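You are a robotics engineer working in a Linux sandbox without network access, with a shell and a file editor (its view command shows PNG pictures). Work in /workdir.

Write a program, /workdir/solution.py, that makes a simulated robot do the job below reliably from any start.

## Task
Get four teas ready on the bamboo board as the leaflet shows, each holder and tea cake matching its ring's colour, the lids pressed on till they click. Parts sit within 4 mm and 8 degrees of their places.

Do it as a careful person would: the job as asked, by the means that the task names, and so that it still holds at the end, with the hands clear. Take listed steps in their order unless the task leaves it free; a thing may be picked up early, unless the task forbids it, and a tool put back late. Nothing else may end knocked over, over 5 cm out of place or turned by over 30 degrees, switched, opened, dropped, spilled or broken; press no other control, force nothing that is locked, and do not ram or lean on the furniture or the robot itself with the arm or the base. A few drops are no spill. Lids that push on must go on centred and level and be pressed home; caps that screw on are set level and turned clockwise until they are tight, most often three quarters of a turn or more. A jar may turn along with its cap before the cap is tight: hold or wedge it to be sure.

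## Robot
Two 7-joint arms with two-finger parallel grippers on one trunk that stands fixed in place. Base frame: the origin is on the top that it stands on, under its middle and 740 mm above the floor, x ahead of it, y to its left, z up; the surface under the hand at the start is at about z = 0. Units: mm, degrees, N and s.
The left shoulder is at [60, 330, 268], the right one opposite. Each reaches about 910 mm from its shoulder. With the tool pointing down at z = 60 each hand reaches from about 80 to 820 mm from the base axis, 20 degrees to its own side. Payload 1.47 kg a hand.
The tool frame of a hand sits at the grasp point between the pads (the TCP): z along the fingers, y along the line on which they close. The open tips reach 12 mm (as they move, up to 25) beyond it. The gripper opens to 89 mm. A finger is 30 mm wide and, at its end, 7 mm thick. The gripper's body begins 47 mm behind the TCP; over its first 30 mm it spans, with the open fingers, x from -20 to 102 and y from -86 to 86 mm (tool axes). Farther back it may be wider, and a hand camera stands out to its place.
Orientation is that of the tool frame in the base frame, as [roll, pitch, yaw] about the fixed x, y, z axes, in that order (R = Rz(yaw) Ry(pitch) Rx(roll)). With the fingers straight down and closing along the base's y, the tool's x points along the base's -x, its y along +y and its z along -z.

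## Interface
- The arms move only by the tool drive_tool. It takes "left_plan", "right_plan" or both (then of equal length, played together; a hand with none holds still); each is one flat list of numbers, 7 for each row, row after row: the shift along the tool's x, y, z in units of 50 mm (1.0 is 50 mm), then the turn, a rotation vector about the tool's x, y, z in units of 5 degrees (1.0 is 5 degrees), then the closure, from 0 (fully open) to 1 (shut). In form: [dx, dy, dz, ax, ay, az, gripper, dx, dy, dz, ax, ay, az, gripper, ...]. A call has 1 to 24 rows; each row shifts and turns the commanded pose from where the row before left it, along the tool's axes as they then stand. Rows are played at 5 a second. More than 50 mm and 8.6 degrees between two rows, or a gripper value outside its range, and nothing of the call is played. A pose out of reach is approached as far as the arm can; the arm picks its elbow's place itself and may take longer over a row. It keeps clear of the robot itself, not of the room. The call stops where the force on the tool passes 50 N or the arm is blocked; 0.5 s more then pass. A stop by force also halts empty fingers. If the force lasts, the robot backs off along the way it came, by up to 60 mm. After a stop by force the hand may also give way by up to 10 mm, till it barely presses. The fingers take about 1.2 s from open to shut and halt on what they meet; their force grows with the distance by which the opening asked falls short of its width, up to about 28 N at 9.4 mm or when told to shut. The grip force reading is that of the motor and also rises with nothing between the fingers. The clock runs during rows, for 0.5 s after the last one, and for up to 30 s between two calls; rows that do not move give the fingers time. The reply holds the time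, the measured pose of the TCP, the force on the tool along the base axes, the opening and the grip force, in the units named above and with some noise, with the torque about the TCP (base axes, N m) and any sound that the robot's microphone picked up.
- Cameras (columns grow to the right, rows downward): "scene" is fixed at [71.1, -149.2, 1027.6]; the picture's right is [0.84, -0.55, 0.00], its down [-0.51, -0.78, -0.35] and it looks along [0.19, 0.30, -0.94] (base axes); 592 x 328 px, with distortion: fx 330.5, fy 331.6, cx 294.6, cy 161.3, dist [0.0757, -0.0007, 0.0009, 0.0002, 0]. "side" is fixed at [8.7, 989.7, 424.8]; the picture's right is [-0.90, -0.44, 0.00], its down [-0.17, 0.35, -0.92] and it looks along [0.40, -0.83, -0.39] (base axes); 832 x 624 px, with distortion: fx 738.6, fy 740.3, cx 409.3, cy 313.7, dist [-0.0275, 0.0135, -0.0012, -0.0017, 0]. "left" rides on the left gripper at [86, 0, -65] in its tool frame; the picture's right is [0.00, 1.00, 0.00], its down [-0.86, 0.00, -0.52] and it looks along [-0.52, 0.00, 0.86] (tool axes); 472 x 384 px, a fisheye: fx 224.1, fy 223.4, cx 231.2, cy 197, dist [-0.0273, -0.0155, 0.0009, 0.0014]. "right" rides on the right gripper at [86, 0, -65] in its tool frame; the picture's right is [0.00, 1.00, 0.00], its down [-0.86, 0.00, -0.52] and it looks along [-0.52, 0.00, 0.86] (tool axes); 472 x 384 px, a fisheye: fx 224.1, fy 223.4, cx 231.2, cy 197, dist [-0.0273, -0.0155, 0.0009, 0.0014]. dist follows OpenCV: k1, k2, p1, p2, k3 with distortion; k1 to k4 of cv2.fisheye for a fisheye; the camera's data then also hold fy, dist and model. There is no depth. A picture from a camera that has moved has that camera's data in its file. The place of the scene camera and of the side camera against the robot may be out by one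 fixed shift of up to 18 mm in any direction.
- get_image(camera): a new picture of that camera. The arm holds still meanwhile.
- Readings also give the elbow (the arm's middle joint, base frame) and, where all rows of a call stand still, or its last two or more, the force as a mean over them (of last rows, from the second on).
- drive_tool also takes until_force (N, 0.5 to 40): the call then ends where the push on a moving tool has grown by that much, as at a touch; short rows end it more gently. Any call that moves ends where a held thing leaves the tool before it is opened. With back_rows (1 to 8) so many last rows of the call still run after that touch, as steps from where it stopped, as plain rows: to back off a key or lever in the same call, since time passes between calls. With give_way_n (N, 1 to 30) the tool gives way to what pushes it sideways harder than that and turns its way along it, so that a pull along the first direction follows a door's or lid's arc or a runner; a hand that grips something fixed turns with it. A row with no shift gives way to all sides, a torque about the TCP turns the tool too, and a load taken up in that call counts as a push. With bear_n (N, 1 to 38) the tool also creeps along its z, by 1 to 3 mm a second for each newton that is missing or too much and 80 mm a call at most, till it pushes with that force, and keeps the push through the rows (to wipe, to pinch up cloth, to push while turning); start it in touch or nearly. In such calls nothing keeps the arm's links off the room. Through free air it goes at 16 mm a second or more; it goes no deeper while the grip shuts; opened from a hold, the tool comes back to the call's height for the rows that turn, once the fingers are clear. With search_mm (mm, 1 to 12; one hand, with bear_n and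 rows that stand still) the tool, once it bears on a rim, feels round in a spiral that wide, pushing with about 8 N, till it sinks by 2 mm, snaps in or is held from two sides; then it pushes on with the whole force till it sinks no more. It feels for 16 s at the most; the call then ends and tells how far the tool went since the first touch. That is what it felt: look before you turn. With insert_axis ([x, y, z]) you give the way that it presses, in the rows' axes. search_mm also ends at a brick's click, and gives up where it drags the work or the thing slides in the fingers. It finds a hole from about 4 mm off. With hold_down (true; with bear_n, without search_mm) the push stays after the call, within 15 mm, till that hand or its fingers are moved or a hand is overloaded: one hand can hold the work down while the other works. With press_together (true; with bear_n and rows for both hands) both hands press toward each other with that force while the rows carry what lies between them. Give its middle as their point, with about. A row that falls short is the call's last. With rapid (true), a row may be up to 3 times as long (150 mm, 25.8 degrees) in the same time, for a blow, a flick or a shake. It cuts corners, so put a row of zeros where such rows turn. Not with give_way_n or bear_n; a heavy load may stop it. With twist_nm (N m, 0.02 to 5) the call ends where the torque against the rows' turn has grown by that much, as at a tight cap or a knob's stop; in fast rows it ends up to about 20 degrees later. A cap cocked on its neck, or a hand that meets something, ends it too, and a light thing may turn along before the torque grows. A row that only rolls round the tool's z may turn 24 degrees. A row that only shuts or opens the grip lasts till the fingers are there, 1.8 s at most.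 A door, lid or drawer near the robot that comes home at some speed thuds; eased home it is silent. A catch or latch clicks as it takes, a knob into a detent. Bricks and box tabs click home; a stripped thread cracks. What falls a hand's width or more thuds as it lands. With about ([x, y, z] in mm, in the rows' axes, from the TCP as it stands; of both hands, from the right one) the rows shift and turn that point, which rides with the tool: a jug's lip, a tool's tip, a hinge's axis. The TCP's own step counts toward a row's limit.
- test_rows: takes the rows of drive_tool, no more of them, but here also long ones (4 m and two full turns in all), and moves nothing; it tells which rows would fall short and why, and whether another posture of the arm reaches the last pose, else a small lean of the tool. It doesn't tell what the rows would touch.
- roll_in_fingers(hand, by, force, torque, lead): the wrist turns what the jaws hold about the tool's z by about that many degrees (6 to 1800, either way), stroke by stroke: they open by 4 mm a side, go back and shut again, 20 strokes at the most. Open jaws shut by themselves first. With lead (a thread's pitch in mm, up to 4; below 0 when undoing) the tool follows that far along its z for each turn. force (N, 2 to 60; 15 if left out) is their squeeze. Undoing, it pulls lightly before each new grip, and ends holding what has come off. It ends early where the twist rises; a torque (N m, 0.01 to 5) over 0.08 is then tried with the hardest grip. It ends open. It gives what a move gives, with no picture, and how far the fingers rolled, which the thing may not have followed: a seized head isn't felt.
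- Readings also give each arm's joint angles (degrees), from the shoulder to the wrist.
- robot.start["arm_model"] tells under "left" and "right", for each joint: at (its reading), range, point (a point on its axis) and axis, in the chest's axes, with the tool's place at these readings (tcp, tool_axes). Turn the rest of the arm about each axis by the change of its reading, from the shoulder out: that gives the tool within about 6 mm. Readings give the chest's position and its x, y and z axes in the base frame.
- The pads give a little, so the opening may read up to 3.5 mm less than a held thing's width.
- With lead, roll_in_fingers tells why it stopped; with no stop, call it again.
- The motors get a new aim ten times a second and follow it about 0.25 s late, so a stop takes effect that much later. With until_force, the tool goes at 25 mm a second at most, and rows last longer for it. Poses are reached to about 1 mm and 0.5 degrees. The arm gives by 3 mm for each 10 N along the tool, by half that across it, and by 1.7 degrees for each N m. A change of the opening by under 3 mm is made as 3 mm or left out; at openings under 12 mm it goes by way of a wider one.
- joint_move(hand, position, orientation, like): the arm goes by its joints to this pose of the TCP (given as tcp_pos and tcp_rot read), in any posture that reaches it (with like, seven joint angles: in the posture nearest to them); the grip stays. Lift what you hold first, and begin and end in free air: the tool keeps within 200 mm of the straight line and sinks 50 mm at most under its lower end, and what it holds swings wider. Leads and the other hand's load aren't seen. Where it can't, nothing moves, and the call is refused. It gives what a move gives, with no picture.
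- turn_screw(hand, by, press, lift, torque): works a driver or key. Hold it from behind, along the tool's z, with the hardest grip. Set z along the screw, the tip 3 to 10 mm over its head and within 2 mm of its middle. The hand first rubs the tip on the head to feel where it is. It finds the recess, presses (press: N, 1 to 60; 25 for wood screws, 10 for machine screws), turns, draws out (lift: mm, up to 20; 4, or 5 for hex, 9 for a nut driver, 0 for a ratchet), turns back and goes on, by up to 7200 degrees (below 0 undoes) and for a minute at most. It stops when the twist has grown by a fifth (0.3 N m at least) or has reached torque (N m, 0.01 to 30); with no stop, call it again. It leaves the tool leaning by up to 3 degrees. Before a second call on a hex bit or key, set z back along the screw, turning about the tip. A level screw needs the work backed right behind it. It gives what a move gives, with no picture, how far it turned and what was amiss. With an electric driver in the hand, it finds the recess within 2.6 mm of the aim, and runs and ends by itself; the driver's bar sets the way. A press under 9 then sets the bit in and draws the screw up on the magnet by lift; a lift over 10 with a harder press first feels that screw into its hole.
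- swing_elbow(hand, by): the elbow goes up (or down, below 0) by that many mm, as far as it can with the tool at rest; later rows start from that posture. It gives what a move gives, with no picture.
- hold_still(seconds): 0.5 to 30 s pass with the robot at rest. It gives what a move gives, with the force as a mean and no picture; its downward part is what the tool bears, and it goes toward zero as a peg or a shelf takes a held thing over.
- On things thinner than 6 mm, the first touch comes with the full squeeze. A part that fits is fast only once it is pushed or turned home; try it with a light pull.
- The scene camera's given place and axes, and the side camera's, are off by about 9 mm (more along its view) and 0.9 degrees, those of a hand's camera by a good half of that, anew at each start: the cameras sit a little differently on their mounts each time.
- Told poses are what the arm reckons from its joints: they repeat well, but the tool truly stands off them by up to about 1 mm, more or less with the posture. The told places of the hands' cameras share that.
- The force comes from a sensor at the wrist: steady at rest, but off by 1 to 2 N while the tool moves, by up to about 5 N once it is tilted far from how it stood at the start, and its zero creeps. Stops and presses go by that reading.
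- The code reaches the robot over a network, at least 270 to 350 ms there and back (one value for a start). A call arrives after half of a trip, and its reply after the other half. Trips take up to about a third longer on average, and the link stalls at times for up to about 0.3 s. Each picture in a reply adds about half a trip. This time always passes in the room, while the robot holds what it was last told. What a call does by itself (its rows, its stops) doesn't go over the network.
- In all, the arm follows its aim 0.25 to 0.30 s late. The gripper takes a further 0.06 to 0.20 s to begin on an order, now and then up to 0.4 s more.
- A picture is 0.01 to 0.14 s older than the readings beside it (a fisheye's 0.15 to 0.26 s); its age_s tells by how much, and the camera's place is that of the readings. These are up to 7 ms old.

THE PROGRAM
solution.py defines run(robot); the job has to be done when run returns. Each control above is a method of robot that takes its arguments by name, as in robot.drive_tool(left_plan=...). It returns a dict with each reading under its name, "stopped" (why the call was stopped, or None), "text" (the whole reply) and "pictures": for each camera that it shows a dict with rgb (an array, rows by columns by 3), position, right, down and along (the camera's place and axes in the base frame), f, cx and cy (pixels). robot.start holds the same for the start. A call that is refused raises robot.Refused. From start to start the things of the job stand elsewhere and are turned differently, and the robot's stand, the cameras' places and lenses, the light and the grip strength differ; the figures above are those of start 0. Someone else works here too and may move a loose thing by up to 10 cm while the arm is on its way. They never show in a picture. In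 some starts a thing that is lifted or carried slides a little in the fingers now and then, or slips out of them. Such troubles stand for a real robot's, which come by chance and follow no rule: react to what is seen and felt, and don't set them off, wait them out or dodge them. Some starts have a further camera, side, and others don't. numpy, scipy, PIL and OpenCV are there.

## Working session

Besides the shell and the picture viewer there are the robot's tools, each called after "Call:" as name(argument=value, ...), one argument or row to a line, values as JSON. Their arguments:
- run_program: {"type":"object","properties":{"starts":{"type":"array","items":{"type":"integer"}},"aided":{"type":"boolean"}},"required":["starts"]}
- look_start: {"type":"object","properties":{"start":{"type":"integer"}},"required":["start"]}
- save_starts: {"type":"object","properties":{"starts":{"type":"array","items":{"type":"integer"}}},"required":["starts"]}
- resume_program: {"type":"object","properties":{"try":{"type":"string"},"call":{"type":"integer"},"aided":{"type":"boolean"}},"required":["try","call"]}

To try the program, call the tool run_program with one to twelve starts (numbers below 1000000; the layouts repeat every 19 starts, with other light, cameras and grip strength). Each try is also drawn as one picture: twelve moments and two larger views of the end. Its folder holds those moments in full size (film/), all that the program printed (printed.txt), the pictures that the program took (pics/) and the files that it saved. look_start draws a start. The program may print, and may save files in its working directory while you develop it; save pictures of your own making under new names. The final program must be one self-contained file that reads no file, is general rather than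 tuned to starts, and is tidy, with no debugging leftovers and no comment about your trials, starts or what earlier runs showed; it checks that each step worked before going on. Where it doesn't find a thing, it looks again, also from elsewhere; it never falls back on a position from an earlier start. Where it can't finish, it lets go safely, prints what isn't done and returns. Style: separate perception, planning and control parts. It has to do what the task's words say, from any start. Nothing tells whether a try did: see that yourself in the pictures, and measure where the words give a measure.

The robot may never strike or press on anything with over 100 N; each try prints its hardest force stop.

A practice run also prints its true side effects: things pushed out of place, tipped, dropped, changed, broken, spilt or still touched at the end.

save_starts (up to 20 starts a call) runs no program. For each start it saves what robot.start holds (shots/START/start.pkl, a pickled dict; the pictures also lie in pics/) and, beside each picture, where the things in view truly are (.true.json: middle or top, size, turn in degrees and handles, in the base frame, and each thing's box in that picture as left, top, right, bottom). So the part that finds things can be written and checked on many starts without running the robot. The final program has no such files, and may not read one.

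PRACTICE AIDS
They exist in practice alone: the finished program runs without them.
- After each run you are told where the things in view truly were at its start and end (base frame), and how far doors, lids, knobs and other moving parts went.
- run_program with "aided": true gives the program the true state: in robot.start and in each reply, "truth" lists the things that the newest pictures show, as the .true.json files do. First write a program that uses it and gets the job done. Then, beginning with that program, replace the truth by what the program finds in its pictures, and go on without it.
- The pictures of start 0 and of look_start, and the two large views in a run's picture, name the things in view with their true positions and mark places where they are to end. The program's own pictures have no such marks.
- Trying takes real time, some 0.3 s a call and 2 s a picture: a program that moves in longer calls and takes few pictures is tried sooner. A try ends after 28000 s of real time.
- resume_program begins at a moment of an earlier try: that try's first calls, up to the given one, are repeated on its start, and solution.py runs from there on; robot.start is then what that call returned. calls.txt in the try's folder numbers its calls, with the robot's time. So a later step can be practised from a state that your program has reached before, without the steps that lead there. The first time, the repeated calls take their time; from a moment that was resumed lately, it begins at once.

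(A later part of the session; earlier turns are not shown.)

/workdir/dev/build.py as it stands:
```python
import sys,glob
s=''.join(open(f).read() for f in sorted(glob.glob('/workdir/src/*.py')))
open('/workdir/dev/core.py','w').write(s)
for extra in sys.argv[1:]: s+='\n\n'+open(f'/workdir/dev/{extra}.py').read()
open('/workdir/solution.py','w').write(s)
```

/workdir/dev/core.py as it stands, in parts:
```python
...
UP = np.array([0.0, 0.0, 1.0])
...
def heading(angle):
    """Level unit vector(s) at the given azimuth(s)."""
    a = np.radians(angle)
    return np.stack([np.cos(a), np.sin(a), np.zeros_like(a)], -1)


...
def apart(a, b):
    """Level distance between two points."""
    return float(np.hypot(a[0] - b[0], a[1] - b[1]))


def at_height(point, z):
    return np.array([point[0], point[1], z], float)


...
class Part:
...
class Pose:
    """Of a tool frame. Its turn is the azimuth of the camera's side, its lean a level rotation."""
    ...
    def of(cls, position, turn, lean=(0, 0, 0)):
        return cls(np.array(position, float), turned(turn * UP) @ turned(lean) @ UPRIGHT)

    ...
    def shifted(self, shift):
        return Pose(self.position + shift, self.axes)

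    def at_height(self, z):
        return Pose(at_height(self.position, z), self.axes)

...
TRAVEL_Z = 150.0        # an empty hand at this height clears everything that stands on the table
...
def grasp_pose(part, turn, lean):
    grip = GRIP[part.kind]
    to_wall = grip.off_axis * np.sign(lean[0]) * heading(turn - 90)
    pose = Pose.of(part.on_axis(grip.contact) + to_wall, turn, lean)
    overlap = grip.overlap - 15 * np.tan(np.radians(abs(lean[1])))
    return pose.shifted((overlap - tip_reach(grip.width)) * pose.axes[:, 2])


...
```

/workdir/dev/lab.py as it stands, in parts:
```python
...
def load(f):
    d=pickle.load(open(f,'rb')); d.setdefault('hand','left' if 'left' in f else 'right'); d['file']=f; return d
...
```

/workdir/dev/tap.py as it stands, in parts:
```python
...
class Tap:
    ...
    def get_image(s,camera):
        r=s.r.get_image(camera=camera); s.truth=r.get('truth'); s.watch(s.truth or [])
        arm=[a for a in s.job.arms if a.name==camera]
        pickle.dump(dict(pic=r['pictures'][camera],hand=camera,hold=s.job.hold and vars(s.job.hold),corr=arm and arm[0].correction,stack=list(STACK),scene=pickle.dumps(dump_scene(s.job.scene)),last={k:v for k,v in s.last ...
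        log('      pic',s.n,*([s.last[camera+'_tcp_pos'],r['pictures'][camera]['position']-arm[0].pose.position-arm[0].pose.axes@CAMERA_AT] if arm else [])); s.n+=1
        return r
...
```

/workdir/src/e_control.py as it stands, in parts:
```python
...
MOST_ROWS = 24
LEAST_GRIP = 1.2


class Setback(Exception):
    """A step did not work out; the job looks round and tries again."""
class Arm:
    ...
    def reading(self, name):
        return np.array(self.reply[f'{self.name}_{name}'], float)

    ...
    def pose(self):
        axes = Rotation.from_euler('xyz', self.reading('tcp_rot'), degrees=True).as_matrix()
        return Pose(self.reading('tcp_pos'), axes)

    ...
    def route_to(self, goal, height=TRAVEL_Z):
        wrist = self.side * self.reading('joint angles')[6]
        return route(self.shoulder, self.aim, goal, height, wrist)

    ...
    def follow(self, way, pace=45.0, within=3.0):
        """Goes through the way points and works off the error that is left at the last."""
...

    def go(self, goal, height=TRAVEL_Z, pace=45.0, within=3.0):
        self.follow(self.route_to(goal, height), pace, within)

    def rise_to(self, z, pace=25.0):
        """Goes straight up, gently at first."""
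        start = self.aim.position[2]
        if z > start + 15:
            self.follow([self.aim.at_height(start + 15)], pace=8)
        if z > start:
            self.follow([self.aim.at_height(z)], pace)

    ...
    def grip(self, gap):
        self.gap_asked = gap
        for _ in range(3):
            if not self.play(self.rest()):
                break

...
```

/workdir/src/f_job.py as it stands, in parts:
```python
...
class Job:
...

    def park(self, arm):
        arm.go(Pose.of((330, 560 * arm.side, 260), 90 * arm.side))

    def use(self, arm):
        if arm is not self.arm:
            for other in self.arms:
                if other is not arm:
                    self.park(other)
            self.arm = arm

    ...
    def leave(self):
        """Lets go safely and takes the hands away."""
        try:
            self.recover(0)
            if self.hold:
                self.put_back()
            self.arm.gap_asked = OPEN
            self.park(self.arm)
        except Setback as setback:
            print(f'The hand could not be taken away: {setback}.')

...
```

```bash
cd /workdir && grep -H VERDICT runs/019*/log.txt | cut -c6-; cat dev/t21.py; python3 dev/t21.py runs/019_start3 runs/019_start27 2>&1 | cut -c1-250 | head -60
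```

```text
019_start20/log.txt:VERDICT holder 1.4/-2 1.0/-1 1.8/-1 1.0/1 | cup 1.5 1.8 2.7 1.2 | cake 1.3 3.3 2.5 1.2 | lid 1.5 1.8 2.7 --
019_start23/log.txt:VERDICT holder 1.2/-2 1.0/-1 1.0/1 1.6/1 | cup 0.0 2.2 2.2 1.4 | cake 0.0 1.4 2.2 2.0 | lid 0.0 2.2 2.2 --
019_start25/log.txt:VERDICT holder 1.2/3 1.0/-1 1.2/1 0.0/0 | cup 2.2 3.0 1.0 1.0 | cake 2.2 2.0 2.2 1.0 | lid 2.2 3.0 1.0 --
019_start27/log.txt:VERDICT holder 1.1/-2 1.0/0 1.4/0 1.2/1 | cup 1.0 1.0 2.0 1.4 | cake 0.0 1.4 3.2 1.4 | lid 1.0 1.0 2.0 --
019_start3/log.txt:VERDICT holder 1.0/0 0.8/-1 1.6/1 1.8/-1 | cup 1.4 1.0 1.4 2.2 | cake 0.0 1.0 2.0 2.2 | lid 1.4 1.0 1.4 --
019_start5/log.txt:VERDICT holder 0.7/1 1.1/1 0.7/-2 2.4/0 | cup 0.6 0.9 2.2 1.4 | cake 1.6 0.9 0.2 2.4 | lid 0.6 0.9 2.2 --
# history of true offsets at each ring:  t21.py run
from lab import *
for run in sys.argv[1:]:
    print('==',run); last={}; hist={}
    B=None
    for f in sorted(glob.glob(f'runs/{run}/v*.pkl')):
        d=pickle.load(open(f,'rb')); tr=d['truth']
        if not tr: continue
        B=truth_board(tr) or B
        if B is None: continue
        for p in truth_parts(tr):
            for ring in RING_AT:
                o=(p.base-B.ring(ring))[:2]
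                if np.linalg.norm(o)<12 and abs(p.base[2]-SEAT_Z[p.kind])<3:
                    k=(ring,p.kind)
                    if k not in last or np.linalg.norm(o-last[k])>1.1:
                        last[k]=o; hist.setdefault(k,[]).append(f"{os.path.basename(f)[1:4]}({o[0]:.0f},{o[1]:.0f})")
    for ring in RING_AT: print(ring,' | '.join(k+' '+' '.join(hist.get((ring,k),[])) for k in STEPS))
== runs/019_start3
green holder  | cup  | cake  | lid 
yellow holder  | cup  | cake  | lid 
red holder  | cup  | cake  | lid 
blue holder  | cup  | cake  | lid 
== runs/019_start27
green holder  | cup  | cake  | lid 
yellow holder  | cup  | cake  | lid 
red holder  | cup  | cake  | lid 
blue holder  | cup  | cake  | lid 
```

```bash
cd /workdir && cat dev/e4.py; grep -h -i "cake" runs/018*/printed.txt runs/017*/printed.txt | cut -c1-200 | head -90
```

```text
np.set_printoptions(precision=1,suppress=True,linewidth=200)
LOG=open('log.txt','w')
def log(*a): print(*a,file=LOG,flush=True)
import pickle
def run(robot):
    job=Job(robot)
    def near(tr,word,c): return min((t for t in tr if word in t['name']),key=lambda t:apart(t['centre'],c))
    T=robot.start['truth']; B=near(T,'board',(0,0))['centre']
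    cups=sorted((np.array(t['centre'],float) for t in T if 'guest' in t['name']),key=lambda c:c[1])
    cakes=sorted((np.array(t['centre'],float) for t in T if 'cake' in t['name']),key=lambda c:c[1])
    log(len(cups),len(cakes))
    seed=int(abs(robot.start['left_tcp_pos'][0])*10)
    rng=np.random.default_rng(seed); n=0
    for ci,c in enumerate(cups):
      try:
        arm=job.arms[0 if c[1]<B[1] else 1]; job.use(arm)
        def st(): return f"{arm.gap:.1f}/{arm.reading('finger_force'):.1f}"+('!' if arm.reply['stopped'] else '')+('CRACK' if 'crack' in arm.heard else '')
        arm.gap_asked=24; arm.go(Pose.of((c[0]-40,c[1],150),0)); t=near(robot.get_image(camera=arm.name)['truth'],'guest',c); c=np.array(t['centre'],float)
        for rep in range(2):
            arm.heard=''
            # outer finger toward +x or -x (free of neighbours)
            turn=90*arm.side+rng.uniform(-25,25); side=rng.choice([-1,1]); roll=(9,10)[rep]
            out=side*heading(turn-90)      # tool y = heading(turn-90)
            g=Pose.of(at_height(c,4+62)+28.8*out,turn,(side*roll,0,0)); g=g.shifted((9-tip_reach(6))*g.axes[:,2])
            assert g.axes[:,2]@out<0
            arm.go(g.at_height(125),125); arm.follow([g],pace=12,within=1); arm.grip(0); o=[st()]
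            h=arm.pose.position; t1=near(arm.reply['truth'],'guest',c)
            arm.follow([g.shifted(10*UP)],pace=8);arm.follow([g.shifted(60*UP)],pace=25); o.append(st())
            r=robot.get_image(camera=arm.name); t2=near(r['truth'],'guest',c)
            pickle.dump(dict(pic=r['pictures'][arm.name],hand=arm.name,last={k:v for k,v in arm.reply.items() if k not in('pictures','truth')},truth=r['truth']),open(f'v{n:03d}_{arm.name}_pinch.pkl','wb')); n+=1
            d=np.array(t2['centre'])-c-(arm.pose.position-h)
            arm.follow([g.shifted(4*UP)],pace=20,within=1); arm.feel_to(g.shifted(-4*UP),3,1.2); arm.grip(24); t3=near(arm.reply['truth'],'guest',c)
            log(ci,'pinch',roll,*o,'tilt',t1['tilt'],t2['tilt'],'held out/along/z',np.array([d@out,d@heading(turn),d[2]]),'after',np.array(t3['centre'])-c,'yaw',t['yaw'],t2['yaw'],'turn',round(turn))
            c=np.array(t3['centre'],float); t=t3; arm.follow([arm.aim.at_height(125)],pace=15)
        k=[q for q in cakes if (q[1]<B[1])==(c[1]<B[1])]
        if not k: continue
        k=k[0]; cakes=[q for q in cakes if q is not k]
        depth,gap=[(8,33),(12,32),(16,30.5),(8,36),(3,38),(12,31)][rng.integers(6)]
        arm.gap_asked=44; turn=90*arm.side
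        g=grasp_pose(Part('cake','red',at_height(k,4)),turn); arm.go(g.at_height(150)); k=np.array(near(robot.get_image(camera=arm.name)['truth'],'cake',k)['centre'],float)
        g=grasp_pose(Part('cake','red',at_height(k,4)),turn); arm.follow([g],pace=25,within=1); arm.grip(22); arm.rise_to(150)
        rel=Pose.of(at_height(c,78-depth+tip_reach(26.5)),turn); arm.go(rel.at_height(150)); robot.get_image(camera=arm.name)
        arm.follow([rel],pace=10,within=.9); t0=near(arm.reply['truth'],'cake',c); arm.heard=''
        arm.grip(gap); o=st(); arm.grip(22); o+=' '+st(); arm.follow([rel.at_height(150).shifted(-75*heading(turn))][:0]+[rel.at_height(150)],pace=20); arm.follow([arm.aim.shifted(-75*heading(turn))])
        tr=robot.get_image(camera=arm.name)['truth']; t1=near(tr,'cake',c); t2=near(tr,'guest',c); e=np.array(t1['centre'])-t0['centre']
        log(ci,'cake',depth,gap,o,'held',np.array(t0['centre'])-c,'landed x/y/z',np.array([e@heading(turn),e@heading(turn-90),e[2]]),'tilt',t1['tilt'],'cup moved',np.array(t2['centre'])-c,arm.heard)
      except Setback as e:
        log('setback',e); arm.aim=arm.pose; arm.grip(arm.gap_asked); arm.rise_to(150)
    g=grasp_pose(Part('cake','red',at_height(k,4)),turn); arm.follow([g],pace=25,within=1); arm.grip(22); arm.rise_to(150)
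```

```bash
cd /workdir && python3 dev/t21.py 019_start20 019_start27 019_start25 2>&1 | cut -c1-250; grep -h " cake " runs/018*/log.txt | cut -c1-200 | sort -k3,4 | head -60
```

```text
== 019_start20
green holder 019(0,-1) | cup 078(0,-1) | cake 116(0,-1) | lid 138(-1,-1)
yellow holder 050(-1,1) 102(0,0) | cup 064(-1,1) 101(0,2) 124(-1,1) | cake 099(-6,0) 100(-5,1) 102(-2,2) 124(-3,1) | lid 124(-1,1)
red holder 057(0,1) | cup 085(-2,1) 092(-1,2) 145(-3,2) 148(-1,3) | cake 092(-3,1) 148(-2,2) | lid 145(-3,2) 148(-1,3)
blue holder 043(-1,0) | cup 071(-1,1) | cake 109(-1,1) | lid 
== 019_start27
green holder 019(0,-1) | cup 061(-1,0) 123(1,0) | cake 098(-1,-1) 123(0,0) | lid 120(-1,-1) 123(1,0)
yellow holder 033(0,0) | cup 047(-1,0) | cake 082(-2,1) | lid 105(-1,0)
red holder 040(-0,-0) 130(-1,1) | cup 068(1,1) 130(0,2) | cake 075(0,2) 130(-1,3) | lid 130(0,2)
blue holder 026(-0,-0) | cup 054(1,0) 090(0,1) | cake 089(5,-4) 090(2,-1) 091(0,1) | lid 
== 019_start25
green holder 019(-1,-0) | cup 061(-2,0) | cake 103(-2,0) | lid 127(-2,1)
yellow holder 033(1,2) 110(0,1) | cup 047(0,3) | cake 089(0,2) | lid 110(0,3)
red holder 040(-0,1) 068(-1,-0) | cup 068(-2,-2) 134(-3,0) 137(-1,0) | cake 082(-3,0) 137(-2,1) | lid 134(-3,0) 137(-1,0)
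blue holder 026(0,-1) | cup 054(0,0) | cake 096(0,1) 120(0,-1) | lid 
0 cake 12 31 30.8/0.0 21.9/0.1 held [ 0.  0. 31.] landed x/y/z [  0.   0. -52.] tilt 0 cup moved [0. 0. 0.] 
0 cake 12 31 30.8/0.1 22.0/0.0 held [ 1.  0. 31.] landed x/y/z [  0.   0. -52.] tilt 0 cup moved [0. 0. 0.] 
2 cake 12 31 30.7/0.2 22.1/0.1 held [ 0.  0. 32.] landed x/y/z [ -0.  -4. -53.] tilt 0 cup moved [0. 0. 0.] 
2 cake 12 31 30.8/0.0 21.9/0.1 held [ 0.  0. 32.] landed x/y/z [  0.   1. -53.] tilt 0 cup moved [0. 0. 0.] 
3 cake 12 31 30.7/0.1 22.1/0.0 held [ 0.  1. 31.] landed x/y/z [ -1.   0. -52.] tilt 0 cup moved [0. 0. 0.] 
3 cake 12 31 30.8/0.0 22.0/0.0 held [ 0.  1. 31.] landed x/y/z [ -0.  -1. -52.] tilt 0 cup moved [0. 0. 0.] 
1 cake 12 32 31.5/0.0 21.7/0.0 held [ 1.  0. 31.] landed x/y/z [ -0.   1. -52.] tilt 0 cup moved [0. 0. 0.] 
1 cake 12 32 31.7/0.0 21.6/0.1 held [ 1.  0. 31.] landed x/y/z [  0.   0. -52.] tilt 0 cup moved [0. 0. 0.] 
2 cake 12 32 31.2/0.1 21.1/0.0 held [ 0.  0. 32.] landed x/y/z [  0.   0. -53.] tilt 0 cup moved [0. 0. 0.] 
2 cake 12 32 31.6/0.0 21.6/0.0 held [ 0.  0. 31.] landed x/y/z [  0.   0. -52.] tilt 0 cup moved [0. 0. 0.] 
3 cake 12 32 31.6/0.0 21.6/0.1 held [ 0.  0. 32.] landed x/y/z [  0.   0. -53.] tilt 0 cup moved [0. 0. 0.] 
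0 cake 16 30.5 29.2/0.0 22.0/0.0 held [ 0.  0. 28.] landed x/y/z [  0.   0. -49.] tilt 0 cup moved [0. 0. 0.] 
0 cake 16 30.5 30.4/0.1 21.6/0.0 held [ 0.  0. 27.] landed x/y/z [  0.  -1. -48.] tilt 0 cup moved [0. 0. 0.] 
1 cake 16 30.5 30.0/0.0 22.4/0.1 held [ 0.  0. 27.] landed x/y/z [  1.   0. -48.] tilt 0 cup moved [0. 0. 0.] 
1 cake 16 30.5 30.8/0.2 21.9/0.1 held [ 0. -1. 29.] landed x/y/z [ -1.   1. -50.] tilt 0 cup moved [0. 0. 0.] 
2 cake 16 30.5 29.2/0.1 22.0/0.1 held [ 0.  0. 29.] landed x/y/z [  0.   0. -50.] tilt 0 cup moved [0. 0. 0.] 
3 cake 16 30.5 30.4/0.2 22.3/0.1 held [ 0. -1. 28.] landed x/y/z [  0.   0. -49.] tilt 0 cup moved [0. 0. 0.] 
0 cake 3 38 38.0/0.1 22.0/0.0 held [ 0.  0. 40.] landed x/y/z [  0.   0. -61.] tilt 0 cup moved [0. 0. 0.] 
0 cake 3 38 38.0/0.2 22.0/0.0 held [ 0.  0. 40.] landed x/y/z [  0.   0. -61.] tilt 0 cup moved [0. 0. 0.] 
1 cake 3 38 38.0/0.1 22.0/0.0 held [ 0. -1. 41.] landed x/y/z [  1.  -1. -62.] tilt 0 cup moved [0. 0. 0.] 
1 cake 3 38 38.1/0.0 22.0/0.0 held [-1.  0. 40.] landed x/y/z [  0.  -1. -61.] tilt 0 cup moved [0. 0. 0.] 
2 cake 3 38 38.0/0.0 22.0/0.1 held [ 1.  0. 40.] landed x/y/z [  0.   0. -61.] tilt 0 cup moved [0. 0. 0.] 
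3 cake 3 38 38.0/0.1 22.0/0.1 held [ 0.  0. 41.] landed x/y/z [  0.   0. -62.] tilt 0 cup moved [0. 0. 0.] 
0 cake 8 33 32.8/0.1 22.0/0.0 held [-1.  0. 36.] landed x/y/z [  0.  -1. -57.] tilt 0 cup moved [0. 0. 0.] 
2 cake 8 33 32.8/0.1 22.0/0.2 held [ 0.  0. 36.] landed x/y/z [  0.   0. -57.] tilt 0 cup moved [0. 0. 0.] 
2 cake 8 33 32.9/0.0 22.0/0.0 held [ 0. -1. 35.] landed x/y/z [ -1.   0. -56.] tilt 0 cup moved [0. 0. 0.] 
3 cake 8 33 32.8/0.1 22.0/0.2 held [-1.  0. 35.] landed x/y/z [ -0.  -3. -56.] tilt 0 cup moved [0. 0. 0.] 
0 cake 8 36 35.3/0.1 22.3/0.0 held [ 0. -1. 35.] landed x/y/z [  0.   0. -56.] tilt 0 cup moved [1. 0. 0.] 
1 cake 8 36 35.3/0.0 22.0/0.1 held [ 0.  1. 36.] landed x/y/z [  0.  -1. -57.] tilt 0 cup moved [0. 0. 0.] 
1 cake 8 36 36.0/0.1 22.0/0.0 held [ 0.  0. 35.] landed x/y/z [  0.  -3. -56.] tilt 0 cup moved [0. 0. 0.] 
3 cake 8 36 36.0/0.3 22.0/0.1 held [-1.  0. 36.] landed x/y/z [ -1.   0. -57.] tilt 0 cup moved [0. 0. 0.] 
```

```bash
cd /workdir && ls shots/0 shots/0/pics; python3 - <<'E'
import json,glob,pickle
f=sorted(glob.glob('shots/0/pics/*scene*.true.json'))[0]
d=json.load(open(f))
print(type(d), d.keys() if isinstance(d,dict) else len(d))
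for t in (d if isinstance(d,list) else d.get('things',[])): print(t)
d=pickle.load(open(sorted(glob.glob('runs/019_start3/v*.pkl'))[-1],'rb'))
for t in d['truth']: print(t['name'],t['centre'],t['yaw'],t['size'] if 'size' in t else '')
E
```

```text
shots/0:
pics
start.pkl

shots/0/pics:
000_left.json
000_left.png
000_left.true.json
000_right.json
000_right.png
000_right.true.json
000_scene.json
000_scene.png
000_scene.true.json
000_side.json
000_side.png
000_side.true.json
<class 'dict'> dict_keys(['time_s', 'things'])
{'name': 'bamboo cup board', 'centre': [259.0, 141.0, 9.0], 'size': [250.0, 210.0, 18.0], 'yaw': -89.0, 'tilt': 0, 'foot_top_z': [0.0, 18.0], 'box': [242, 129, 340, 227]}
{'name': 'blue cup holder', 'centre': [143.0, 529.0, 21.0], 'size': [86.0, 62.0, 42.0], 'yaw': 36.0, 'tilt': 0, 'foot_top_z': [0.0, 42.0], 'box': [188, 91, 205, 103]}
{'name': 'white guest cup', 'centre': [452.0, 515.0, 41.0], 'size': [68.0, 68.0, 74.0], 'yaw': -130.0, 'tilt': 0, 'foot_top_z': [4.0, 78.0], 'box': [266, 46, 286, 72]}
{'name': 'blue tea cake', 'centre': [380.0, -160.0, 14.0], 'size': [27.0, 26.0, 20.0], 'yaw': 0.0, 'tilt': 0, 'foot_top_z': [4.0, 24.0], 'box': [375, 228, 384, 238]}
{'name': 'green cup holder', 'centre': [187.0, 348.0, 25.0], 'size': [86.0, 62.0, 42.0], 'yaw': -149.0, 'tilt': 0, 'foot_top_z': [4.0, 46.0], 'box': [230, 122, 248, 147]}
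{'name': 'white guest cup', 'centre': [452.0, 365.0, 41.0], 'size': [68.0, 68.0, 74.0], 'yaw': -50.0, 'tilt': 0, 'foot_top_z': [4.0, 78.0], 'box': [291, 77, 311, 102]}
{'name': 'green tea cake', 'centre': [300.0, -160.0, 14.0], 'size': [27.0, 26.0, 20.0], 'yaw': 0.0, 'tilt': 0, 'foot_top_z': [4.0, 24.0], 'box': [354, 244, 363, 254]}
{'name': 'yellow cup holder', 'centre': [231.0, -80.0, 25.0], 'size': [86.0, 62.0, 42.0], 'yaw': 75.0, 'tilt': 0, 'foot_top_z': [4.0, 46.0], 'box': [316, 224, 337, 253]}
{'name': 'white guest cup', 'centre': [452.0, -85.0, 41.0], 'size': [68.0, 68.0, 74.0], 'yaw': -130.0, 'tilt': 0, 'foot_top_z': [4.0, 78.0], 'box': [375, 183, 399, 207]}
{'name': 'yellow tea cake', 'centre': [300.0, 440.0, 14.0], 'size': [27.0, 26.0, 20.0], 'yaw': 0.0, 'tilt': 0, 'foot_top_z': [4.0, 24.0], 'box': [249, 97, 257, 105]}
{'name': 'red cup holder', 'centre': [231.0, -240.0, 25.0], 'size': [86.0, 62.0, 42.0], 'yaw': -75.0, 'tilt': 0, 'foot_top_z': [4.0, 46.0], 'box': [344, 272, 372, 299]}
{'name': 'white guest cup', 'centre': [452.0, -235.0, 41.0], 'size': [68.0, 68.0, 74.0], 'yaw': -50.0, 'tilt': 0, 'foot_top_z': [4.0, 78.0]}
{'name': 'red tea cake', 'centre': [380.0, 440.0, 14.0], 'size': [27.0, 26.0, 20.0], 'yaw': 0.0, 'tilt': 0, 'foot_top_z': [4.0, 24.0], 'box': [268, 87, 275, 95]}
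{'name': 'white cup lid', 'centre': [340.0, 528.0, 13.0], 'size': [74.0, 74.0, 18.0], 'yaw': 0.0, 'tilt': 0, 'foot_top_z': [4.0, 23.0], 'box': [239, 70, 259, 88]}
{'name': 'white cup lid', 'centre': [340.0, 352.0, 13.0], 'size': [74.0, 74.0, 18.0], 'yaw': 0.0, 'tilt': 0, 'foot_top_z': [4.0, 23.0], 'box': [266, 105, 287, 125]}
{'name': 'white cup lid', 'centre': [340.0, -72.0, 13.0], 'size': [74.0, 74.0, 18.0], 'yaw': 0.0, 'tilt': 0, 'foot_top_z': [4.0, 23.0], 'box': [339, 204, 363, 229]}
bamboo cup board [295.0, -10.0, 9.0] -90.0 [250.0, 210.0, 18.0]
blue cup holder [241.0, -78.0, 29.0] -91.0 [86.0, 62.0, 42.0]
white guest cup [242.0, 47.0, 49.0] 173.0 [68.0, 68.0, 74.0]
blue tea cake [242.0, -68.0, 28.0] 60.0 [27.0, 26.0, 20.0]
green cup holder [347.0, 35.0, 29.0] -90.0 [86.0, 62.0, 42.0]
white guest cup [348.0, 47.0, 49.0] -91.0 [68.0, 68.0, 74.0]
green tea cake [347.0, 46.0, 28.0] 42.0 [27.0, 26.0, 20.0]
yellow cup holder [346.0, -78.0, 29.0] -91.0 [86.0, 62.0, 42.0]
white guest cup [348.0, -66.0, 49.0] -102.0 [68.0, 68.0, 74.0]
yellow tea cake [346.0, -66.0, 28.0] -42.0 [27.0, 26.0, 20.0]
red cup holder [242.0, 35.0, 29.0] -89.0 [86.0, 62.0, 42.0]
white guest cup [241.0, -67.0, 49.0] 10.0 [68.0, 68.0, 74.0]
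red tea cake [241.0, 46.0, 28.0] -52.0 [27.0, 26.0, 20.0]
white cup lid [242.0, 47.0, 91.0] -60.0 [74.0, 74.0, 18.0]
white cup lid [348.0, 47.0, 91.0] -110.0 [74.0, 74.0, 18.0]
white cup lid [348.0, -66.0, 91.0] 110.0 [74.0, 74.0, 18.0]
```

View /workdir/start0/pics/000_side.png

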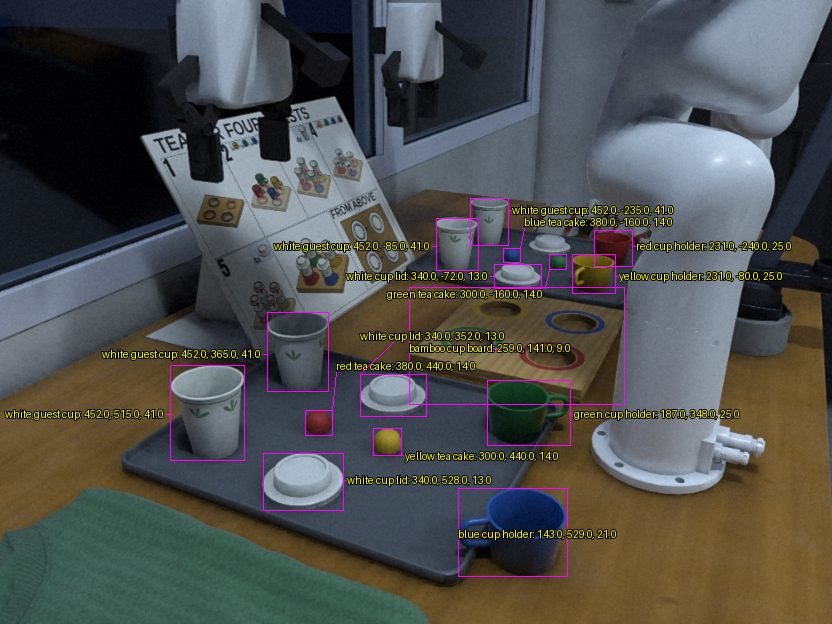

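```bash
cd /workdir && python3 - <<'E'
import re
p='src/e_control.py'; s=open(p).read()
s=s.replace("""LEAST_GRIP = 1.2
""","""LEAST_GRIP = 1.2
LOW_ELBOW = 520.0
PARKED_JOINTS = [-45, 0, 0, 120, 0, 60, 45]     # all far from their ends
""")
s=s.replace("""    def go(self, goal, height=TRAVEL_Z, pace=45.0, within=3.0):
        self.follow(self.route_to(goal, height), pace, within)
""","""    def raise_elbow(self):
        \"\"\"Work close to the shoulder swings the elbow down, which cuts short the arm's reach.\"\"\"
        if self.reading('elbow')[2] < LOW_ELBOW and 20 < abs(self.reading('joint angles')[2]) < 160:
            self.reply = self.robot.swing_elbow(hand=self.name, by=400)

    def go(self, goal, height=TRAVEL_Z, pace=45.0, within=3.0):
        self.raise_elbow()
        self.follow(self.route_to(goal, height), pace, within)

    def park(self):
        \"\"\"Goes out to the side, where the upper arm stands upright and can be unwound.\"\"\"
        self.go(Pose.of((380, 650 * self.side, 260), 90 * self.side))
        if abs(self.reading('joint angles')[2]) > 30:
            self.reply = self.robot.joint_move(
                hand=self.name, position=self.reading('tcp_pos').tolist(),
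                orientation=self.reading('tcp_rot').tolist(), like=PARKED_JOINTS)
            self.aim = self.pose
""")
open(p,'w').write(s)
p='src/f_job.py'; s=open(p).read()
s=s.replace("""    def park(self, arm):
        arm.go(Pose.of((330, 560 * arm.side, 260), 90 * arm.side))

""","")
s=s.replace("self.park(other)","other.park()").replace("self.park(self.arm)","self.arm.park()")
open(p,'w').write(s)
E
cat > dev/e7.py <<'E'
np.set_printoptions(precision=1,suppress=True,linewidth=200)
LOG=open('log.txt','w')
def log(*a): print(*a,file=LOG,flush=True)
def run(robot):
    job=Job(robot)
    def near(tr,word,c): return min((t for t in tr if word in t['name']),key=lambda t:apart(t['centre'],c))
    for arm in job.arms:
        def st(tag): log(tag,arm.name,arm.reply['time'],arm.reading('joint angles'),arm.reading('elbow'),arm.pose.position,round(arm.pose.turn,1),arm.reply['stopped'],[l for l in arm.reply['text'].split('\n') if not l.startswith(('left_','right_','chest','time'))])
        st('start'); arm.go(Pose.of((380, 650 * arm.side, 260), 90 * arm.side)); st('there')
        try: arm.park(); st('parked')
        except robot.Refused as e: log('refused',e)
    T=robot.start['truth']; B=near(T,'board',(0,0))['centre']
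    k=np.array(near(T,'cake',(380,B[1]-300))['centre'],float); home=k.copy(); arm=job.arms[0]
    rng=np.random.default_rng(int(abs(robot.start['left_tcp_pos'][0])*10))
    arm.gap_asked=44; turn=-90
    arm.go(Pose.of(at_height(k,150),turn)); robot.get_image(camera=arm.name)
    METHODS=[(32,),(25,28,31),(24,27,30,33),(38,),(29,32),(26,29.2,32.4)]
    for n in range(36):
      try:
        m=METHODS[n%len(METHODS)]
        arm.gap_asked=44
        g=grasp_pose(Part('cake','red',at_height(k,4)),turn,(0,0,0)); arm.follow([g.shifted(30*UP),g],pace=20,within=1.2); arm.grip(21 if m[0]==24 else 22)
        rel=Pose.of(at_height(home,g.position[2]+55),turn); arm.follow([g.shifted(15*UP),rel],pace=15,within=1.5)
        t0=near(arm.reply['truth'],'cake',k); o=[]
        for gap in m:
            arm.grip(gap); t1=near(arm.reply['truth'],'cake',k); o.append(f"{arm.gap:.1f}:{t1['centre'][2]-t0['centre'][2]:.0f}")
            if t1['centre'][2]<20: break
        arm.grip(44); t1=near(arm.reply['truth'],'cake',k); e=np.array(t1['centre'])-t0['centre']
        log('cake',m,*o,'landed',np.array([e@heading(turn),e@heading(turn-90),e[2]]),'tilt',t0['tilt'],t1['tilt'],'yaw',t0['yaw'],t1['yaw'])
        k=np.array(t1['centre'],float)
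        if t1['tilt']>20: break
      except Setback as e:
        log('setback',e); arm.aim=arm.pose; arm.grip(44); arm.rise_to(100); k=np.array(near(arm.reply['truth'],'cake',k)['centre'],float)
E
python3 dev/build.py e7; nproc
```

```text
2
```

Call:
run_program(
  starts=[4,5,8,17,18,23],
  aided=true,
)

```text
start 4: the program ran to its end; ended at 419 s after 204 calls; force stops 0; side effects: none; picture: runs/023_start4/film.png
truly, at the start (base frame, mm): bamboo cup board middle [295.0, 90.0, 9.0], turned -90.0 degrees; blue cup holder middle [224.0, 492.0, 25.0], turned 116.0 degrees; white guest cup middle [452.0, 465.0, 41.0], turned -130.0 degrees; blue tea cake middle [380.0, -210.0, 14.0], turned 0.0 degrees; green cup holder middle [231.0, 310.0, 25.0], turned -75.0 degrees; white guest cup middle [452.0, 315.0, 41.0], turned -50.0 degrees; green tea cake middle [300.0, -210.0, 14.0], turned 0.0 degrees; yellow cup holder middle [231.0, -130.0, 25.0], turned 75.0 degrees; white guest cup middle [452.0, -135.0, 41.0], turned -130.0 degrees; yellow tea cake middle [300.0, 390.0, 14.0], turned 0.0 degrees; red cup holder middle [231.0, -290.0, 25.0], turned -75.0 degrees; white guest cup middle [452.0, -285.0, 41.0], turned -50.0 degrees; red tea cake middle [380.0, 390.0, 14.0], turned 0.0 degrees; white cup lid middle [340.0, 478.0, 13.0], turned 0.0 degrees; white cup lid middle [340.0, 302.0, 13.0], turned 0.0 degrees; white cup lid middle [340.0, -122.0, 13.0], turned 0.0 degrees
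truly, at the end (base frame, mm): bamboo cup board middle [295.0, 90.0, 9.0], turned -90.0 degrees; blue cup holder middle [224.0, 492.0, 25.0], turned 116.0 degrees; white guest cup middle [452.0, 465.0, 41.0], turned -130.0 degrees; blue tea cake middle [380.0, -209.0, 14.0], turned 7.0 degrees; green cup holder middle [231.0, 310.0, 25.0], turned -75.0 degrees; white guest cup middle [452.0, 315.0, 41.0], turned -50.0 degrees; green tea cake middle [300.0, -210.0, 14.0], turned 0.0 degrees; yellow cup holder middle [231.0, -130.0, 25.0], turned 75.0 degrees; white guest cup middle [452.0, -135.0, 41.0], turned -130.0 degrees; yellow tea cake middle [300.0, 390.0, 14.0], turned 0.0 degrees; red cup holder middle [231.0, -290.0, 25.0], turned -75.0 degrees; white guest cup middle [452.0, -285.0, 41.0], turned -50.0 degrees; red tea cake middle [380.0, 390.0, 14.0], turned 0.0 degrees; white cup lid middle [340.0, 478.0, 13.0], turned 0.0 degrees; white cup lid middle [340.0, 302.0, 13.0], turned 0.0 degrees; white cup lid middle [340.0, -122.0, 13.0], turned 0.0 degrees

start 5: the program ran to its end; ended at 428 s after 204 calls; force stops 0; side effects: none; picture: runs/023_start5/film.png
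truly, at the start (base frame, mm): bamboo cup board middle [292.0, 39.0, 9.0], turned -87.0 degrees; blue cup holder middle [231.0, 420.0, 25.0], turned 75.0 degrees; white guest cup middle [452.0, 415.0, 41.0], turned -130.0 degrees; blue tea cake middle [380.0, -260.0, 14.0], turned 0.0 degrees; green cup holder middle [36.0, 177.0, 21.0], turned -118.0 degrees; white guest cup middle [452.0, 265.0, 41.0], turned -50.0 degrees; green tea cake middle [300.0, -260.0, 14.0], turned 0.0 degrees; yellow cup holder middle [231.0, -180.0, 25.0], turned 75.0 degrees; white guest cup middle [452.0, -185.0, 41.0], turned -130.0 degrees; yellow tea cake middle [300.0, 340.0, 14.0], turned 0.0 degrees; red cup holder middle [231.0, -340.0, 25.0], turned -75.0 degrees; white guest cup middle [452.0, -335.0, 41.0], turned -50.0 degrees; red tea cake middle [380.0, 340.0, 14.0], turned 0.0 degrees; white cup lid middle [340.0, 428.0, 13.0], turned 0.0 degrees; white cup lid middle [340.0, 252.0, 13.0], turned 0.0 degrees; white cup lid middle [340.0, -172.0, 13.0], turned 0.0 degrees
truly, at the end (base frame, mm): bamboo cup board middle [292.0, 39.0, 9.0], turned -87.0 degrees; blue cup holder middle [231.0, 420.0, 25.0], turned 75.0 degrees; white guest cup middle [452.0, 415.0, 41.0], turned -130.0 degrees; blue tea cake middle [382.0, -261.0, 14.0], turned -14.0 degrees; green cup holder middle [36.0, 177.0, 21.0], turned -118.0 degrees; white guest cup middle [452.0, 265.0, 41.0], turned -50.0 degrees; green tea cake middle [300.0, -260.0, 14.0], turned 0.0 degrees; yellow cup holder middle [231.0, -180.0, 25.0], turned 75.0 degrees; white guest cup middle [452.0, -185.0, 41.0], turned -130.0 degrees; yellow tea cake middle [300.0, 340.0, 14.0], turned 0.0 degrees; red cup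 holder middle [231.0, -340.0, 25.0], turned -75.0 degrees; white guest cup middle [452.0, -335.0, 41.0], turned -50.0 degrees; red tea cake middle [380.0, 340.0, 14.0], turned 0.0 degrees; white cup lid middle [340.0, 428.0, 13.0], turned 0.0 degrees; white cup lid middle [340.0, 252.0, 13.0], turned 0.0 degrees; white cup lid middle [340.0, -172.0, 13.0], turned 0.0 degrees

start 8: the program ran to its end; ended at 442 s after 202 calls; force stops 0; side effects: none; picture: runs/023_start8/film.png
truly, at the start (base frame, mm): bamboo cup board middle [295.0, 90.0, 9.0], turned -90.0 degrees; blue cup holder middle [198.0, 434.0, 25.0], turned 122.0 degrees; white guest cup middle [446.0, 464.0, 41.0], turned -130.0 degrees; blue tea cake middle [370.0, -211.0, 14.0], turned 0.0 degrees; green cup holder middle [224.0, 311.0, 25.0], turned -75.0 degrees; white guest cup middle [445.0, 314.0, 41.0], turned -50.0 degrees; green tea cake middle [290.0, -210.0, 14.0], turned 0.0 degrees; yellow cup holder middle [221.0, -130.0, 25.0], turned 75.0 degrees; white guest cup middle [442.0, -136.0, 41.0], turned -130.0 degrees; yellow tea cake middle [294.0, 390.0, 14.0], turned 0.0 degrees; red cup holder middle [220.0, -289.0, 25.0], turned -75.0 degrees; white guest cup middle [441.0, -286.0, 41.0], turned -50.0 degrees; red tea cake middle [374.0, 389.0, 14.0], turned 0.0 degrees; white cup lid middle [334.0, 478.0, 13.0], turned 0.0 degrees; white cup lid middle [333.0, 302.0, 13.0], turned 0.0 degrees; white cup lid middle [330.0, -122.0, 13.0], turned 0.0 degrees
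truly, at the end (base frame, mm): bamboo cup board middle [295.0, 90.0, 9.0], turned -90.0 degrees; blue cup holder middle [198.0, 434.0, 25.0], turned 122.0 degrees; white guest cup middle [446.0, 464.0, 41.0], turned -130.0 degrees; blue tea cake middle [370.0, -211.0, 14.0], turned -13.0 degrees; green cup holder middle [224.0, 311.0, 25.0], turned -75.0 degrees; white guest cup middle [445.0, 314.0, 41.0], turned -50.0 degrees; green tea cake middle [290.0, -210.0, 14.0], turned 0.0 degrees; yellow cup holder middle [221.0, -130.0, 25.0], turned 75.0 degrees; white guest cup middle [442.0, -136.0, 41.0], turned -130.0 degrees; yellow tea cake middle [294.0, 390.0, 14.0], turned 0.0 degrees; red cup holder middle [220.0, -289.0, 25.0], turned -75.0 degrees; white guest cup middle [441.0, -286.0, 41.0], turned -50.0 degrees; red tea cake middle [374.0, 389.0, 14.0], turned 0.0 degrees; white cup lid middle [334.0, 478.0, 13.0], turned 0.0 degrees; white cup lid middle [333.0, 302.0, 13.0], turned 0.0 degrees; white cup lid middle [330.0, -122.0, 13.0], turned 0.0 degrees

start 17: the program ran to its end; ended at 437 s after 206 calls; force stops 0; side effects: none; picture: runs/023_start17/film.png
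truly, at the start (base frame, mm): bamboo cup board middle [270.0, -18.0, 9.0], turned -92.0 degrees; blue cup holder middle [195.0, 339.0, 25.0], turned 93.0 degrees; white guest cup middle [452.0, 365.0, 41.0], turned -130.0 degrees; blue tea cake middle [380.0, -310.0, 14.0], turned 0.0 degrees; green cup holder middle [195.0, 208.0, 25.0], turned 142.0 degrees; white guest cup middle [452.0, 215.0, 41.0], turned -50.0 degrees; green tea cake middle [300.0, -310.0, 14.0], turned 0.0 degrees; yellow cup holder middle [231.0, -230.0, 25.0], turned 75.0 degrees; white guest cup middle [452.0, -235.0, 41.0], turned -130.0 degrees; yellow tea cake middle [300.0, 290.0, 14.0], turned 0.0 degrees; red cup holder middle [231.0, -390.0, 25.0], turned -75.0 degrees; white guest cup middle [452.0, -385.0, 41.0], turned -50.0 degrees; red tea cake middle [380.0, 290.0, 14.0], turned 0.0 degrees; white cup lid middle [340.0, 378.0, 13.0], turned 0.0 degrees; white cup lid middle [340.0, 202.0, 13.0], turned 0.0 degrees; white cup lid middle [340.0, -222.0, 13.0], turned 0.0 degrees
truly, at the end (base frame, mm): bamboo cup board middle [270.0, -18.0, 9.0], turned -92.0 degrees; blue cup holder middle [195.0, 339.0, 25.0], turned 93.0 degrees; white guest cup middle [452.0, 365.0, 41.0], turned -130.0 degrees; blue tea cake middle [380.0, -310.0, 14.0], turned 17.0 degrees; green cup holder middle [195.0, 208.0, 25.0], turned 142.0 degrees; white guest cup middle [452.0, 215.0, 41.0], turned -50.0 degrees; green tea cake middle [300.0, -310.0, 14.0], turned 0.0 degrees; yellow cup holder middle [231.0, -230.0, 25.0], turned 75.0 degrees; white guest cup middle [452.0, -235.0, 41.0], turned -130.0 degrees; yellow tea cake middle [300.0, 290.0, 14.0], turned 0.0 degrees; red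 cup holder middle [231.0, -390.0, 25.0], turned -75.0 degrees; white guest cup middle [452.0, -385.0, 41.0], turned -50.0 degrees; red tea cake middle [380.0, 290.0, 14.0], turned 0.0 degrees; white cup lid middle [340.0, 378.0, 13.0], turned 0.0 degrees; white cup lid middle [340.0, 202.0, 13.0], turned 0.0 degrees; white cup lid middle [340.0, -222.0, 13.0], turned 0.0 degrees

start 18: the program ran to its end; ended at 417 s after 201 calls; force stops 0; side effects: none; picture: runs/023_start18/film.png
truly, at the start (base frame, mm): bamboo cup board middle [291.0, 140.0, 9.0], turned -92.0 degrees; blue cup holder middle [226.0, 553.0, 25.0], turned 145.0 degrees; white guest cup middle [452.0, 515.0, 41.0], turned -130.0 degrees; blue tea cake middle [380.0, -160.0, 14.0], turned 0.0 degrees; green cup holder middle [191.0, 374.0, 25.0], turned -138.0 degrees; white guest cup middle [452.0, 365.0, 41.0], turned -50.0 degrees; green tea cake middle [300.0, -160.0, 14.0], turned 0.0 degrees; yellow cup holder middle [231.0, -80.0, 25.0], turned 75.0 degrees; white guest cup middle [452.0, -85.0, 41.0], turned -130.0 degrees; yellow tea cake middle [300.0, 440.0, 14.0], turned 0.0 degrees; red cup holder middle [231.0, -240.0, 25.0], turned -75.0 degrees; white guest cup middle [452.0, -235.0, 41.0], turned -50.0 degrees; red tea cake middle [380.0, 440.0, 14.0], turned 0.0 degrees; white cup lid middle [340.0, 528.0, 13.0], turned 0.0 degrees; white cup lid middle [340.0, 352.0, 13.0], turned 0.0 degrees; white cup lid middle [340.0, -72.0, 13.0], turned 0.0 degrees
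truly, at the end (base frame, mm): bamboo cup board middle [291.0, 140.0, 9.0], turned -92.0 degrees; blue cup holder middle [226.0, 553.0, 25.0], turned 145.0 degrees; white guest cup middle [452.0, 515.0, 41.0], turned -130.0 degrees; blue tea cake middle [379.0, -160.0, 14.0], turned 17.0 degrees; green cup holder middle [191.0, 374.0, 25.0], turned -138.0 degrees; white guest cup middle [452.0, 365.0, 41.0], turned -50.0 degrees; green tea cake middle [300.0, -160.0, 14.0], turned 0.0 degrees; yellow cup holder middle [231.0, -80.0, 25.0], turned 75.0 degrees; white guest cup middle [452.0, -85.0, 41.0], turned -130.0 degrees; yellow tea cake middle [300.0, 440.0, 14.0], turned 0.0 degrees; red cup holder middle [231.0, -240.0, 25.0], turned -75.0 degrees; white guest cup middle [452.0, -235.0, 41.0], turned -50.0 degrees; red tea cake middle [380.0, 440.0, 14.0], turned 0.0 degrees; white cup lid middle [340.0, 528.0, 13.0], turned 0.0 degrees; white cup lid middle [340.0, 352.0, 13.0], turned 0.0 degrees; white cup lid middle [340.0, -72.0, 13.0], turned 0.0 degrees

start 23: the program ran to its end; ended at 426 s after 203 calls; force stops 0; side effects: none; picture: runs/023_start23/film.png
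truly, at the start (base frame, mm): bamboo cup board middle [295.0, 90.0, 9.0], turned -90.0 degrees; blue cup holder middle [224.0, 492.0, 25.0], turned 116.0 degrees; white guest cup middle [452.0, 465.0, 41.0], turned -130.0 degrees; blue tea cake middle [380.0, -210.0, 14.0], turned 0.0 degrees; green cup holder middle [231.0, 310.0, 25.0], turned -75.0 degrees; white guest cup middle [452.0, 315.0, 41.0], turned -50.0 degrees; green tea cake middle [300.0, -210.0, 14.0], turned 0.0 degrees; yellow cup holder middle [231.0, -130.0, 25.0], turned 75.0 degrees; white guest cup middle [452.0, -135.0, 41.0], turned -130.0 degrees; yellow tea cake middle [300.0, 390.0, 14.0], turned 0.0 degrees; red cup holder middle [231.0, -290.0, 25.0], turned -75.0 degrees; white guest cup middle [452.0, -285.0, 41.0], turned -50.0 degrees; red tea cake middle [380.0, 390.0, 14.0], turned 0.0 degrees; white cup lid middle [340.0, 478.0, 13.0], turned 0.0 degrees; white cup lid middle [340.0, 302.0, 13.0], turned 0.0 degrees; white cup lid middle [340.0, -122.0, 13.0], turned 0.0 degrees
truly, at the end (base frame, mm): bamboo cup board middle [295.0, 90.0, 9.0], turned -90.0 degrees; blue cup holder middle [224.0, 492.0, 25.0], turned 116.0 degrees; white guest cup middle [452.0, 465.0, 41.0], turned -130.0 degrees; blue tea cake middle [380.0, -210.0, 14.0], turned 17.0 degrees; green cup holder middle [231.0, 310.0, 25.0], turned -75.0 degrees; white guest cup middle [452.0, 315.0, 41.0], turned -50.0 degrees; green tea cake middle [300.0, -210.0, 14.0], turned 0.0 degrees; yellow cup holder middle [231.0, -130.0, 25.0], turned 75.0 degrees; white guest cup middle [452.0, -135.0, 41.0], turned -130.0 degrees; yellow tea cake middle [300.0, 390.0, 14.0], turned 0.0 degrees; red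 cup holder middle [231.0, -290.0, 25.0], turned -75.0 degrees; white guest cup middle [452.0, -285.0, 41.0], turned -50.0 degrees; red tea cake middle [380.0, 390.0, 14.0], turned 0.0 degrees; white cup lid middle [340.0, 478.0, 13.0], turned 0.0 degrees; white cup lid middle [340.0, 302.0, 13.0], turned 0.0 degrees; white cup lid middle [340.0, -122.0, 13.0], turned 0.0 degrees
```

```bash
cd /workdir; for d in runs/023*; do echo $d; grep -v "^cake" $d/log.txt | cut -c1-170 | grep -v "^start"; done | sed 's/\["[a-z]* joints allow.*//' ; python3 - <<'E'
import glob,re,collections,numpy as np
R=collections.defaultdict(list)
for f in sorted(glob.glob('runs/023*/log.txt')):
    for l in open(f):
        m=re.match(r'cake (\(.*?\)) (.*) landed \[(.*?)\]',l)
        if m:
            e=[float(x) for x in m[3].split()]; R[m[1]].append((int(round(np.hypot(e[0],e[1]))),len(m[2].split()),m[2].split()[-1].split(':')[0]))
for k,v in R.items(): print(k,''.join(str(min(x[0],9)) for x in v),''.join(str(x[1]) for x in v),np.mean([float(x[2]) for x in v]).round(1))
E
```

```text
runs/023_start17
there right 11.1 [-27.   -4.4 -17.4 116.2  -1.3  68.2  46. ] [  77.1 -357.   564.1] [ 380.2 -650.1  260.5] -89.9 None 
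parked right 12.6 [-27.   -4.4 -17.4 116.2  -1.3  68.2  46. ] [  77.1 -357.   564.1] [ 380.2 -650.   260.5] -89.9 None 
there left 22.2 [-23.9  -4.5 -20.5 116.3  -1.7  68.   46.3] [ 77.2 357.  564.1] [380.  650.4 259.6] 89.9 None 
parked left 23.8 [-23.9  -4.5 -20.4 116.4  -1.7  68.   46.3] [ 77.2 357.  564.1] [380.1 650.3 259.6] 89.9 None 
runs/023_start18
there right 9.6 [-37.1  -4.2  -7.6 116.1  -0.5  68.3  45.6] [  80.  -353.8  564. ] [ 380.1 -649.9  260.6] -90.1 None 
parked right 11.0 [-37.1  -4.2  -7.6 116.1  -0.5  68.3  45.6] [  80.  -353.8  564. ] [ 380.1 -649.9  260.6] -90.1 None 
there left 16.5 [-21.3  -4.6 -22.9 116.4  -2.   68.   46.6] [ 74.9 358.2 563.9] [379.6 650.2 260. ] 90.0 None 
parked left 17.9 [-21.3  -4.7 -22.9 116.4  -2.   68.   46.6] [ 74.9 358.2 563.9] [379.7 650.2 260.1] 90.0 None 
runs/023_start23
there right 9.6 [-27.1  -4.7 -17.3 116.5  -1.5  67.9  46.2] [  76.  -356.1  563.8] [ 379.4 -650.2  260.7] -90.1 None 
parked right 11.1 [-27.1  -4.7 -17.3 116.5  -1.5  67.9  46.2] [  76.  -356.1  563.8] [ 379.4 -650.2  260.8] -90.1 None 
there left 16.9 [ 106.7    5.  -152.7  116.6    2.6   67.9   42.8] [ 89.  343.1 564.1] [379.6 649.6 259.9] 89.9 None 
parked left 22.4 [-41.8  -4.4  -3.2 116.5   0.1  68.   44.9] [ 80.  352.  563.8] [379.7 649.2 259.5] 89.9 None []
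runs/023_start4
there right 9.4 [-29.4  -4.6 -15.2 116.6  -1.3  67.9  45.9] [  77. -355.  564.] [ 379.2 -650.   259.9] -90.0 None 
parked right 10.9 [-29.4  -4.6 -15.2 116.6  -1.3  67.9  45.9] [  77. -355.  564.] [ 379.3 -649.9  259.9] -89.9 None 
there left 20.4 [-11.2  -5.  -32.5 116.3  -3.1  68.1  47.5] [ 72.9 361.  564. ] [380.3 650.3 260.2] 90.0 None 
parked left 23.5 [-42.6  -4.2  -2.2 116.3  -0.4  68.   45.3] [ 81.2 352.  563.9] [380.3 650.4 260.1] 90.0 None []
runs/023_start5
there right 9.4 [ 13.1  -7.8 -55.6 116.2  -6.7  68.4  50.4] [  60.1 -374.9  562. ] [ 380.2 -650.6  260.9] -90.1 None 
parked right 13.1 [-43.1  -4.3  -2.  116.3   0.2  68.   44.8] [  81.  -352.1  563.9] [ 380.  -650.6  260.7] -90.0 None []
there left 22.6 [-23.5  -4.8 -20.7 116.5  -2.   67.9  46.6] [ 75.  357.1 564. ] [380.1 649.7 261. ] 89.9 None 
parked left 24.0 [-23.5  -4.8 -20.7 116.5  -2.   67.9  46.6] [ 75.  357.1 564. ] [380.2 649.6 261. ] 89.9 None 
runs/023_start8
there right 9.5 [-37.2  -4.3  -7.6 116.4  -0.4  67.8  45.4] [  80.  -353.8  564.1] [ 380.8 -650.2  260.4] -90.1 None 
parked right 11.0 [-37.2  -4.3  -7.6 116.4  -0.4  67.8  45.4] [  80.  -353.8  564.1] [ 380.8 -650.1  260.4] -90.0 None 
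there left 22.3 [-22.9  -4.5 -21.4 116.1  -1.6  68.3  46.2] [ 75.8 358.  563.9] [380.5 649.7 260.9] 89.8 None 
parked left 23.8 [-22.9  -4.5 -21.4 116.1  -1.6  68.3  46.2] [ 75.8 358.  563.9] [380.5 649.7 260.9] 89.8 None 
(32,) 001101000010010010000011010111001000 111111111111111111111111111111111111 31.8
(25, 28, 31) 001110000100001000010011000101010110 222222222222222222222222222222222222 27.8
(24, 27, 30, 33) 010001000010100110000100010000111100 222222222222222222222222222222222222 26.6
(38,) 000000100000011100011100000100010100 111111111111111111111111111111111111 37.7
(29, 32) 000100101100000021000002010010014000 111111111111111111111111111111111111 28.6
(26, 29.2, 32.4) 012000011110001100010000101001011000 111111111111111111111111111111111111 25.7
```

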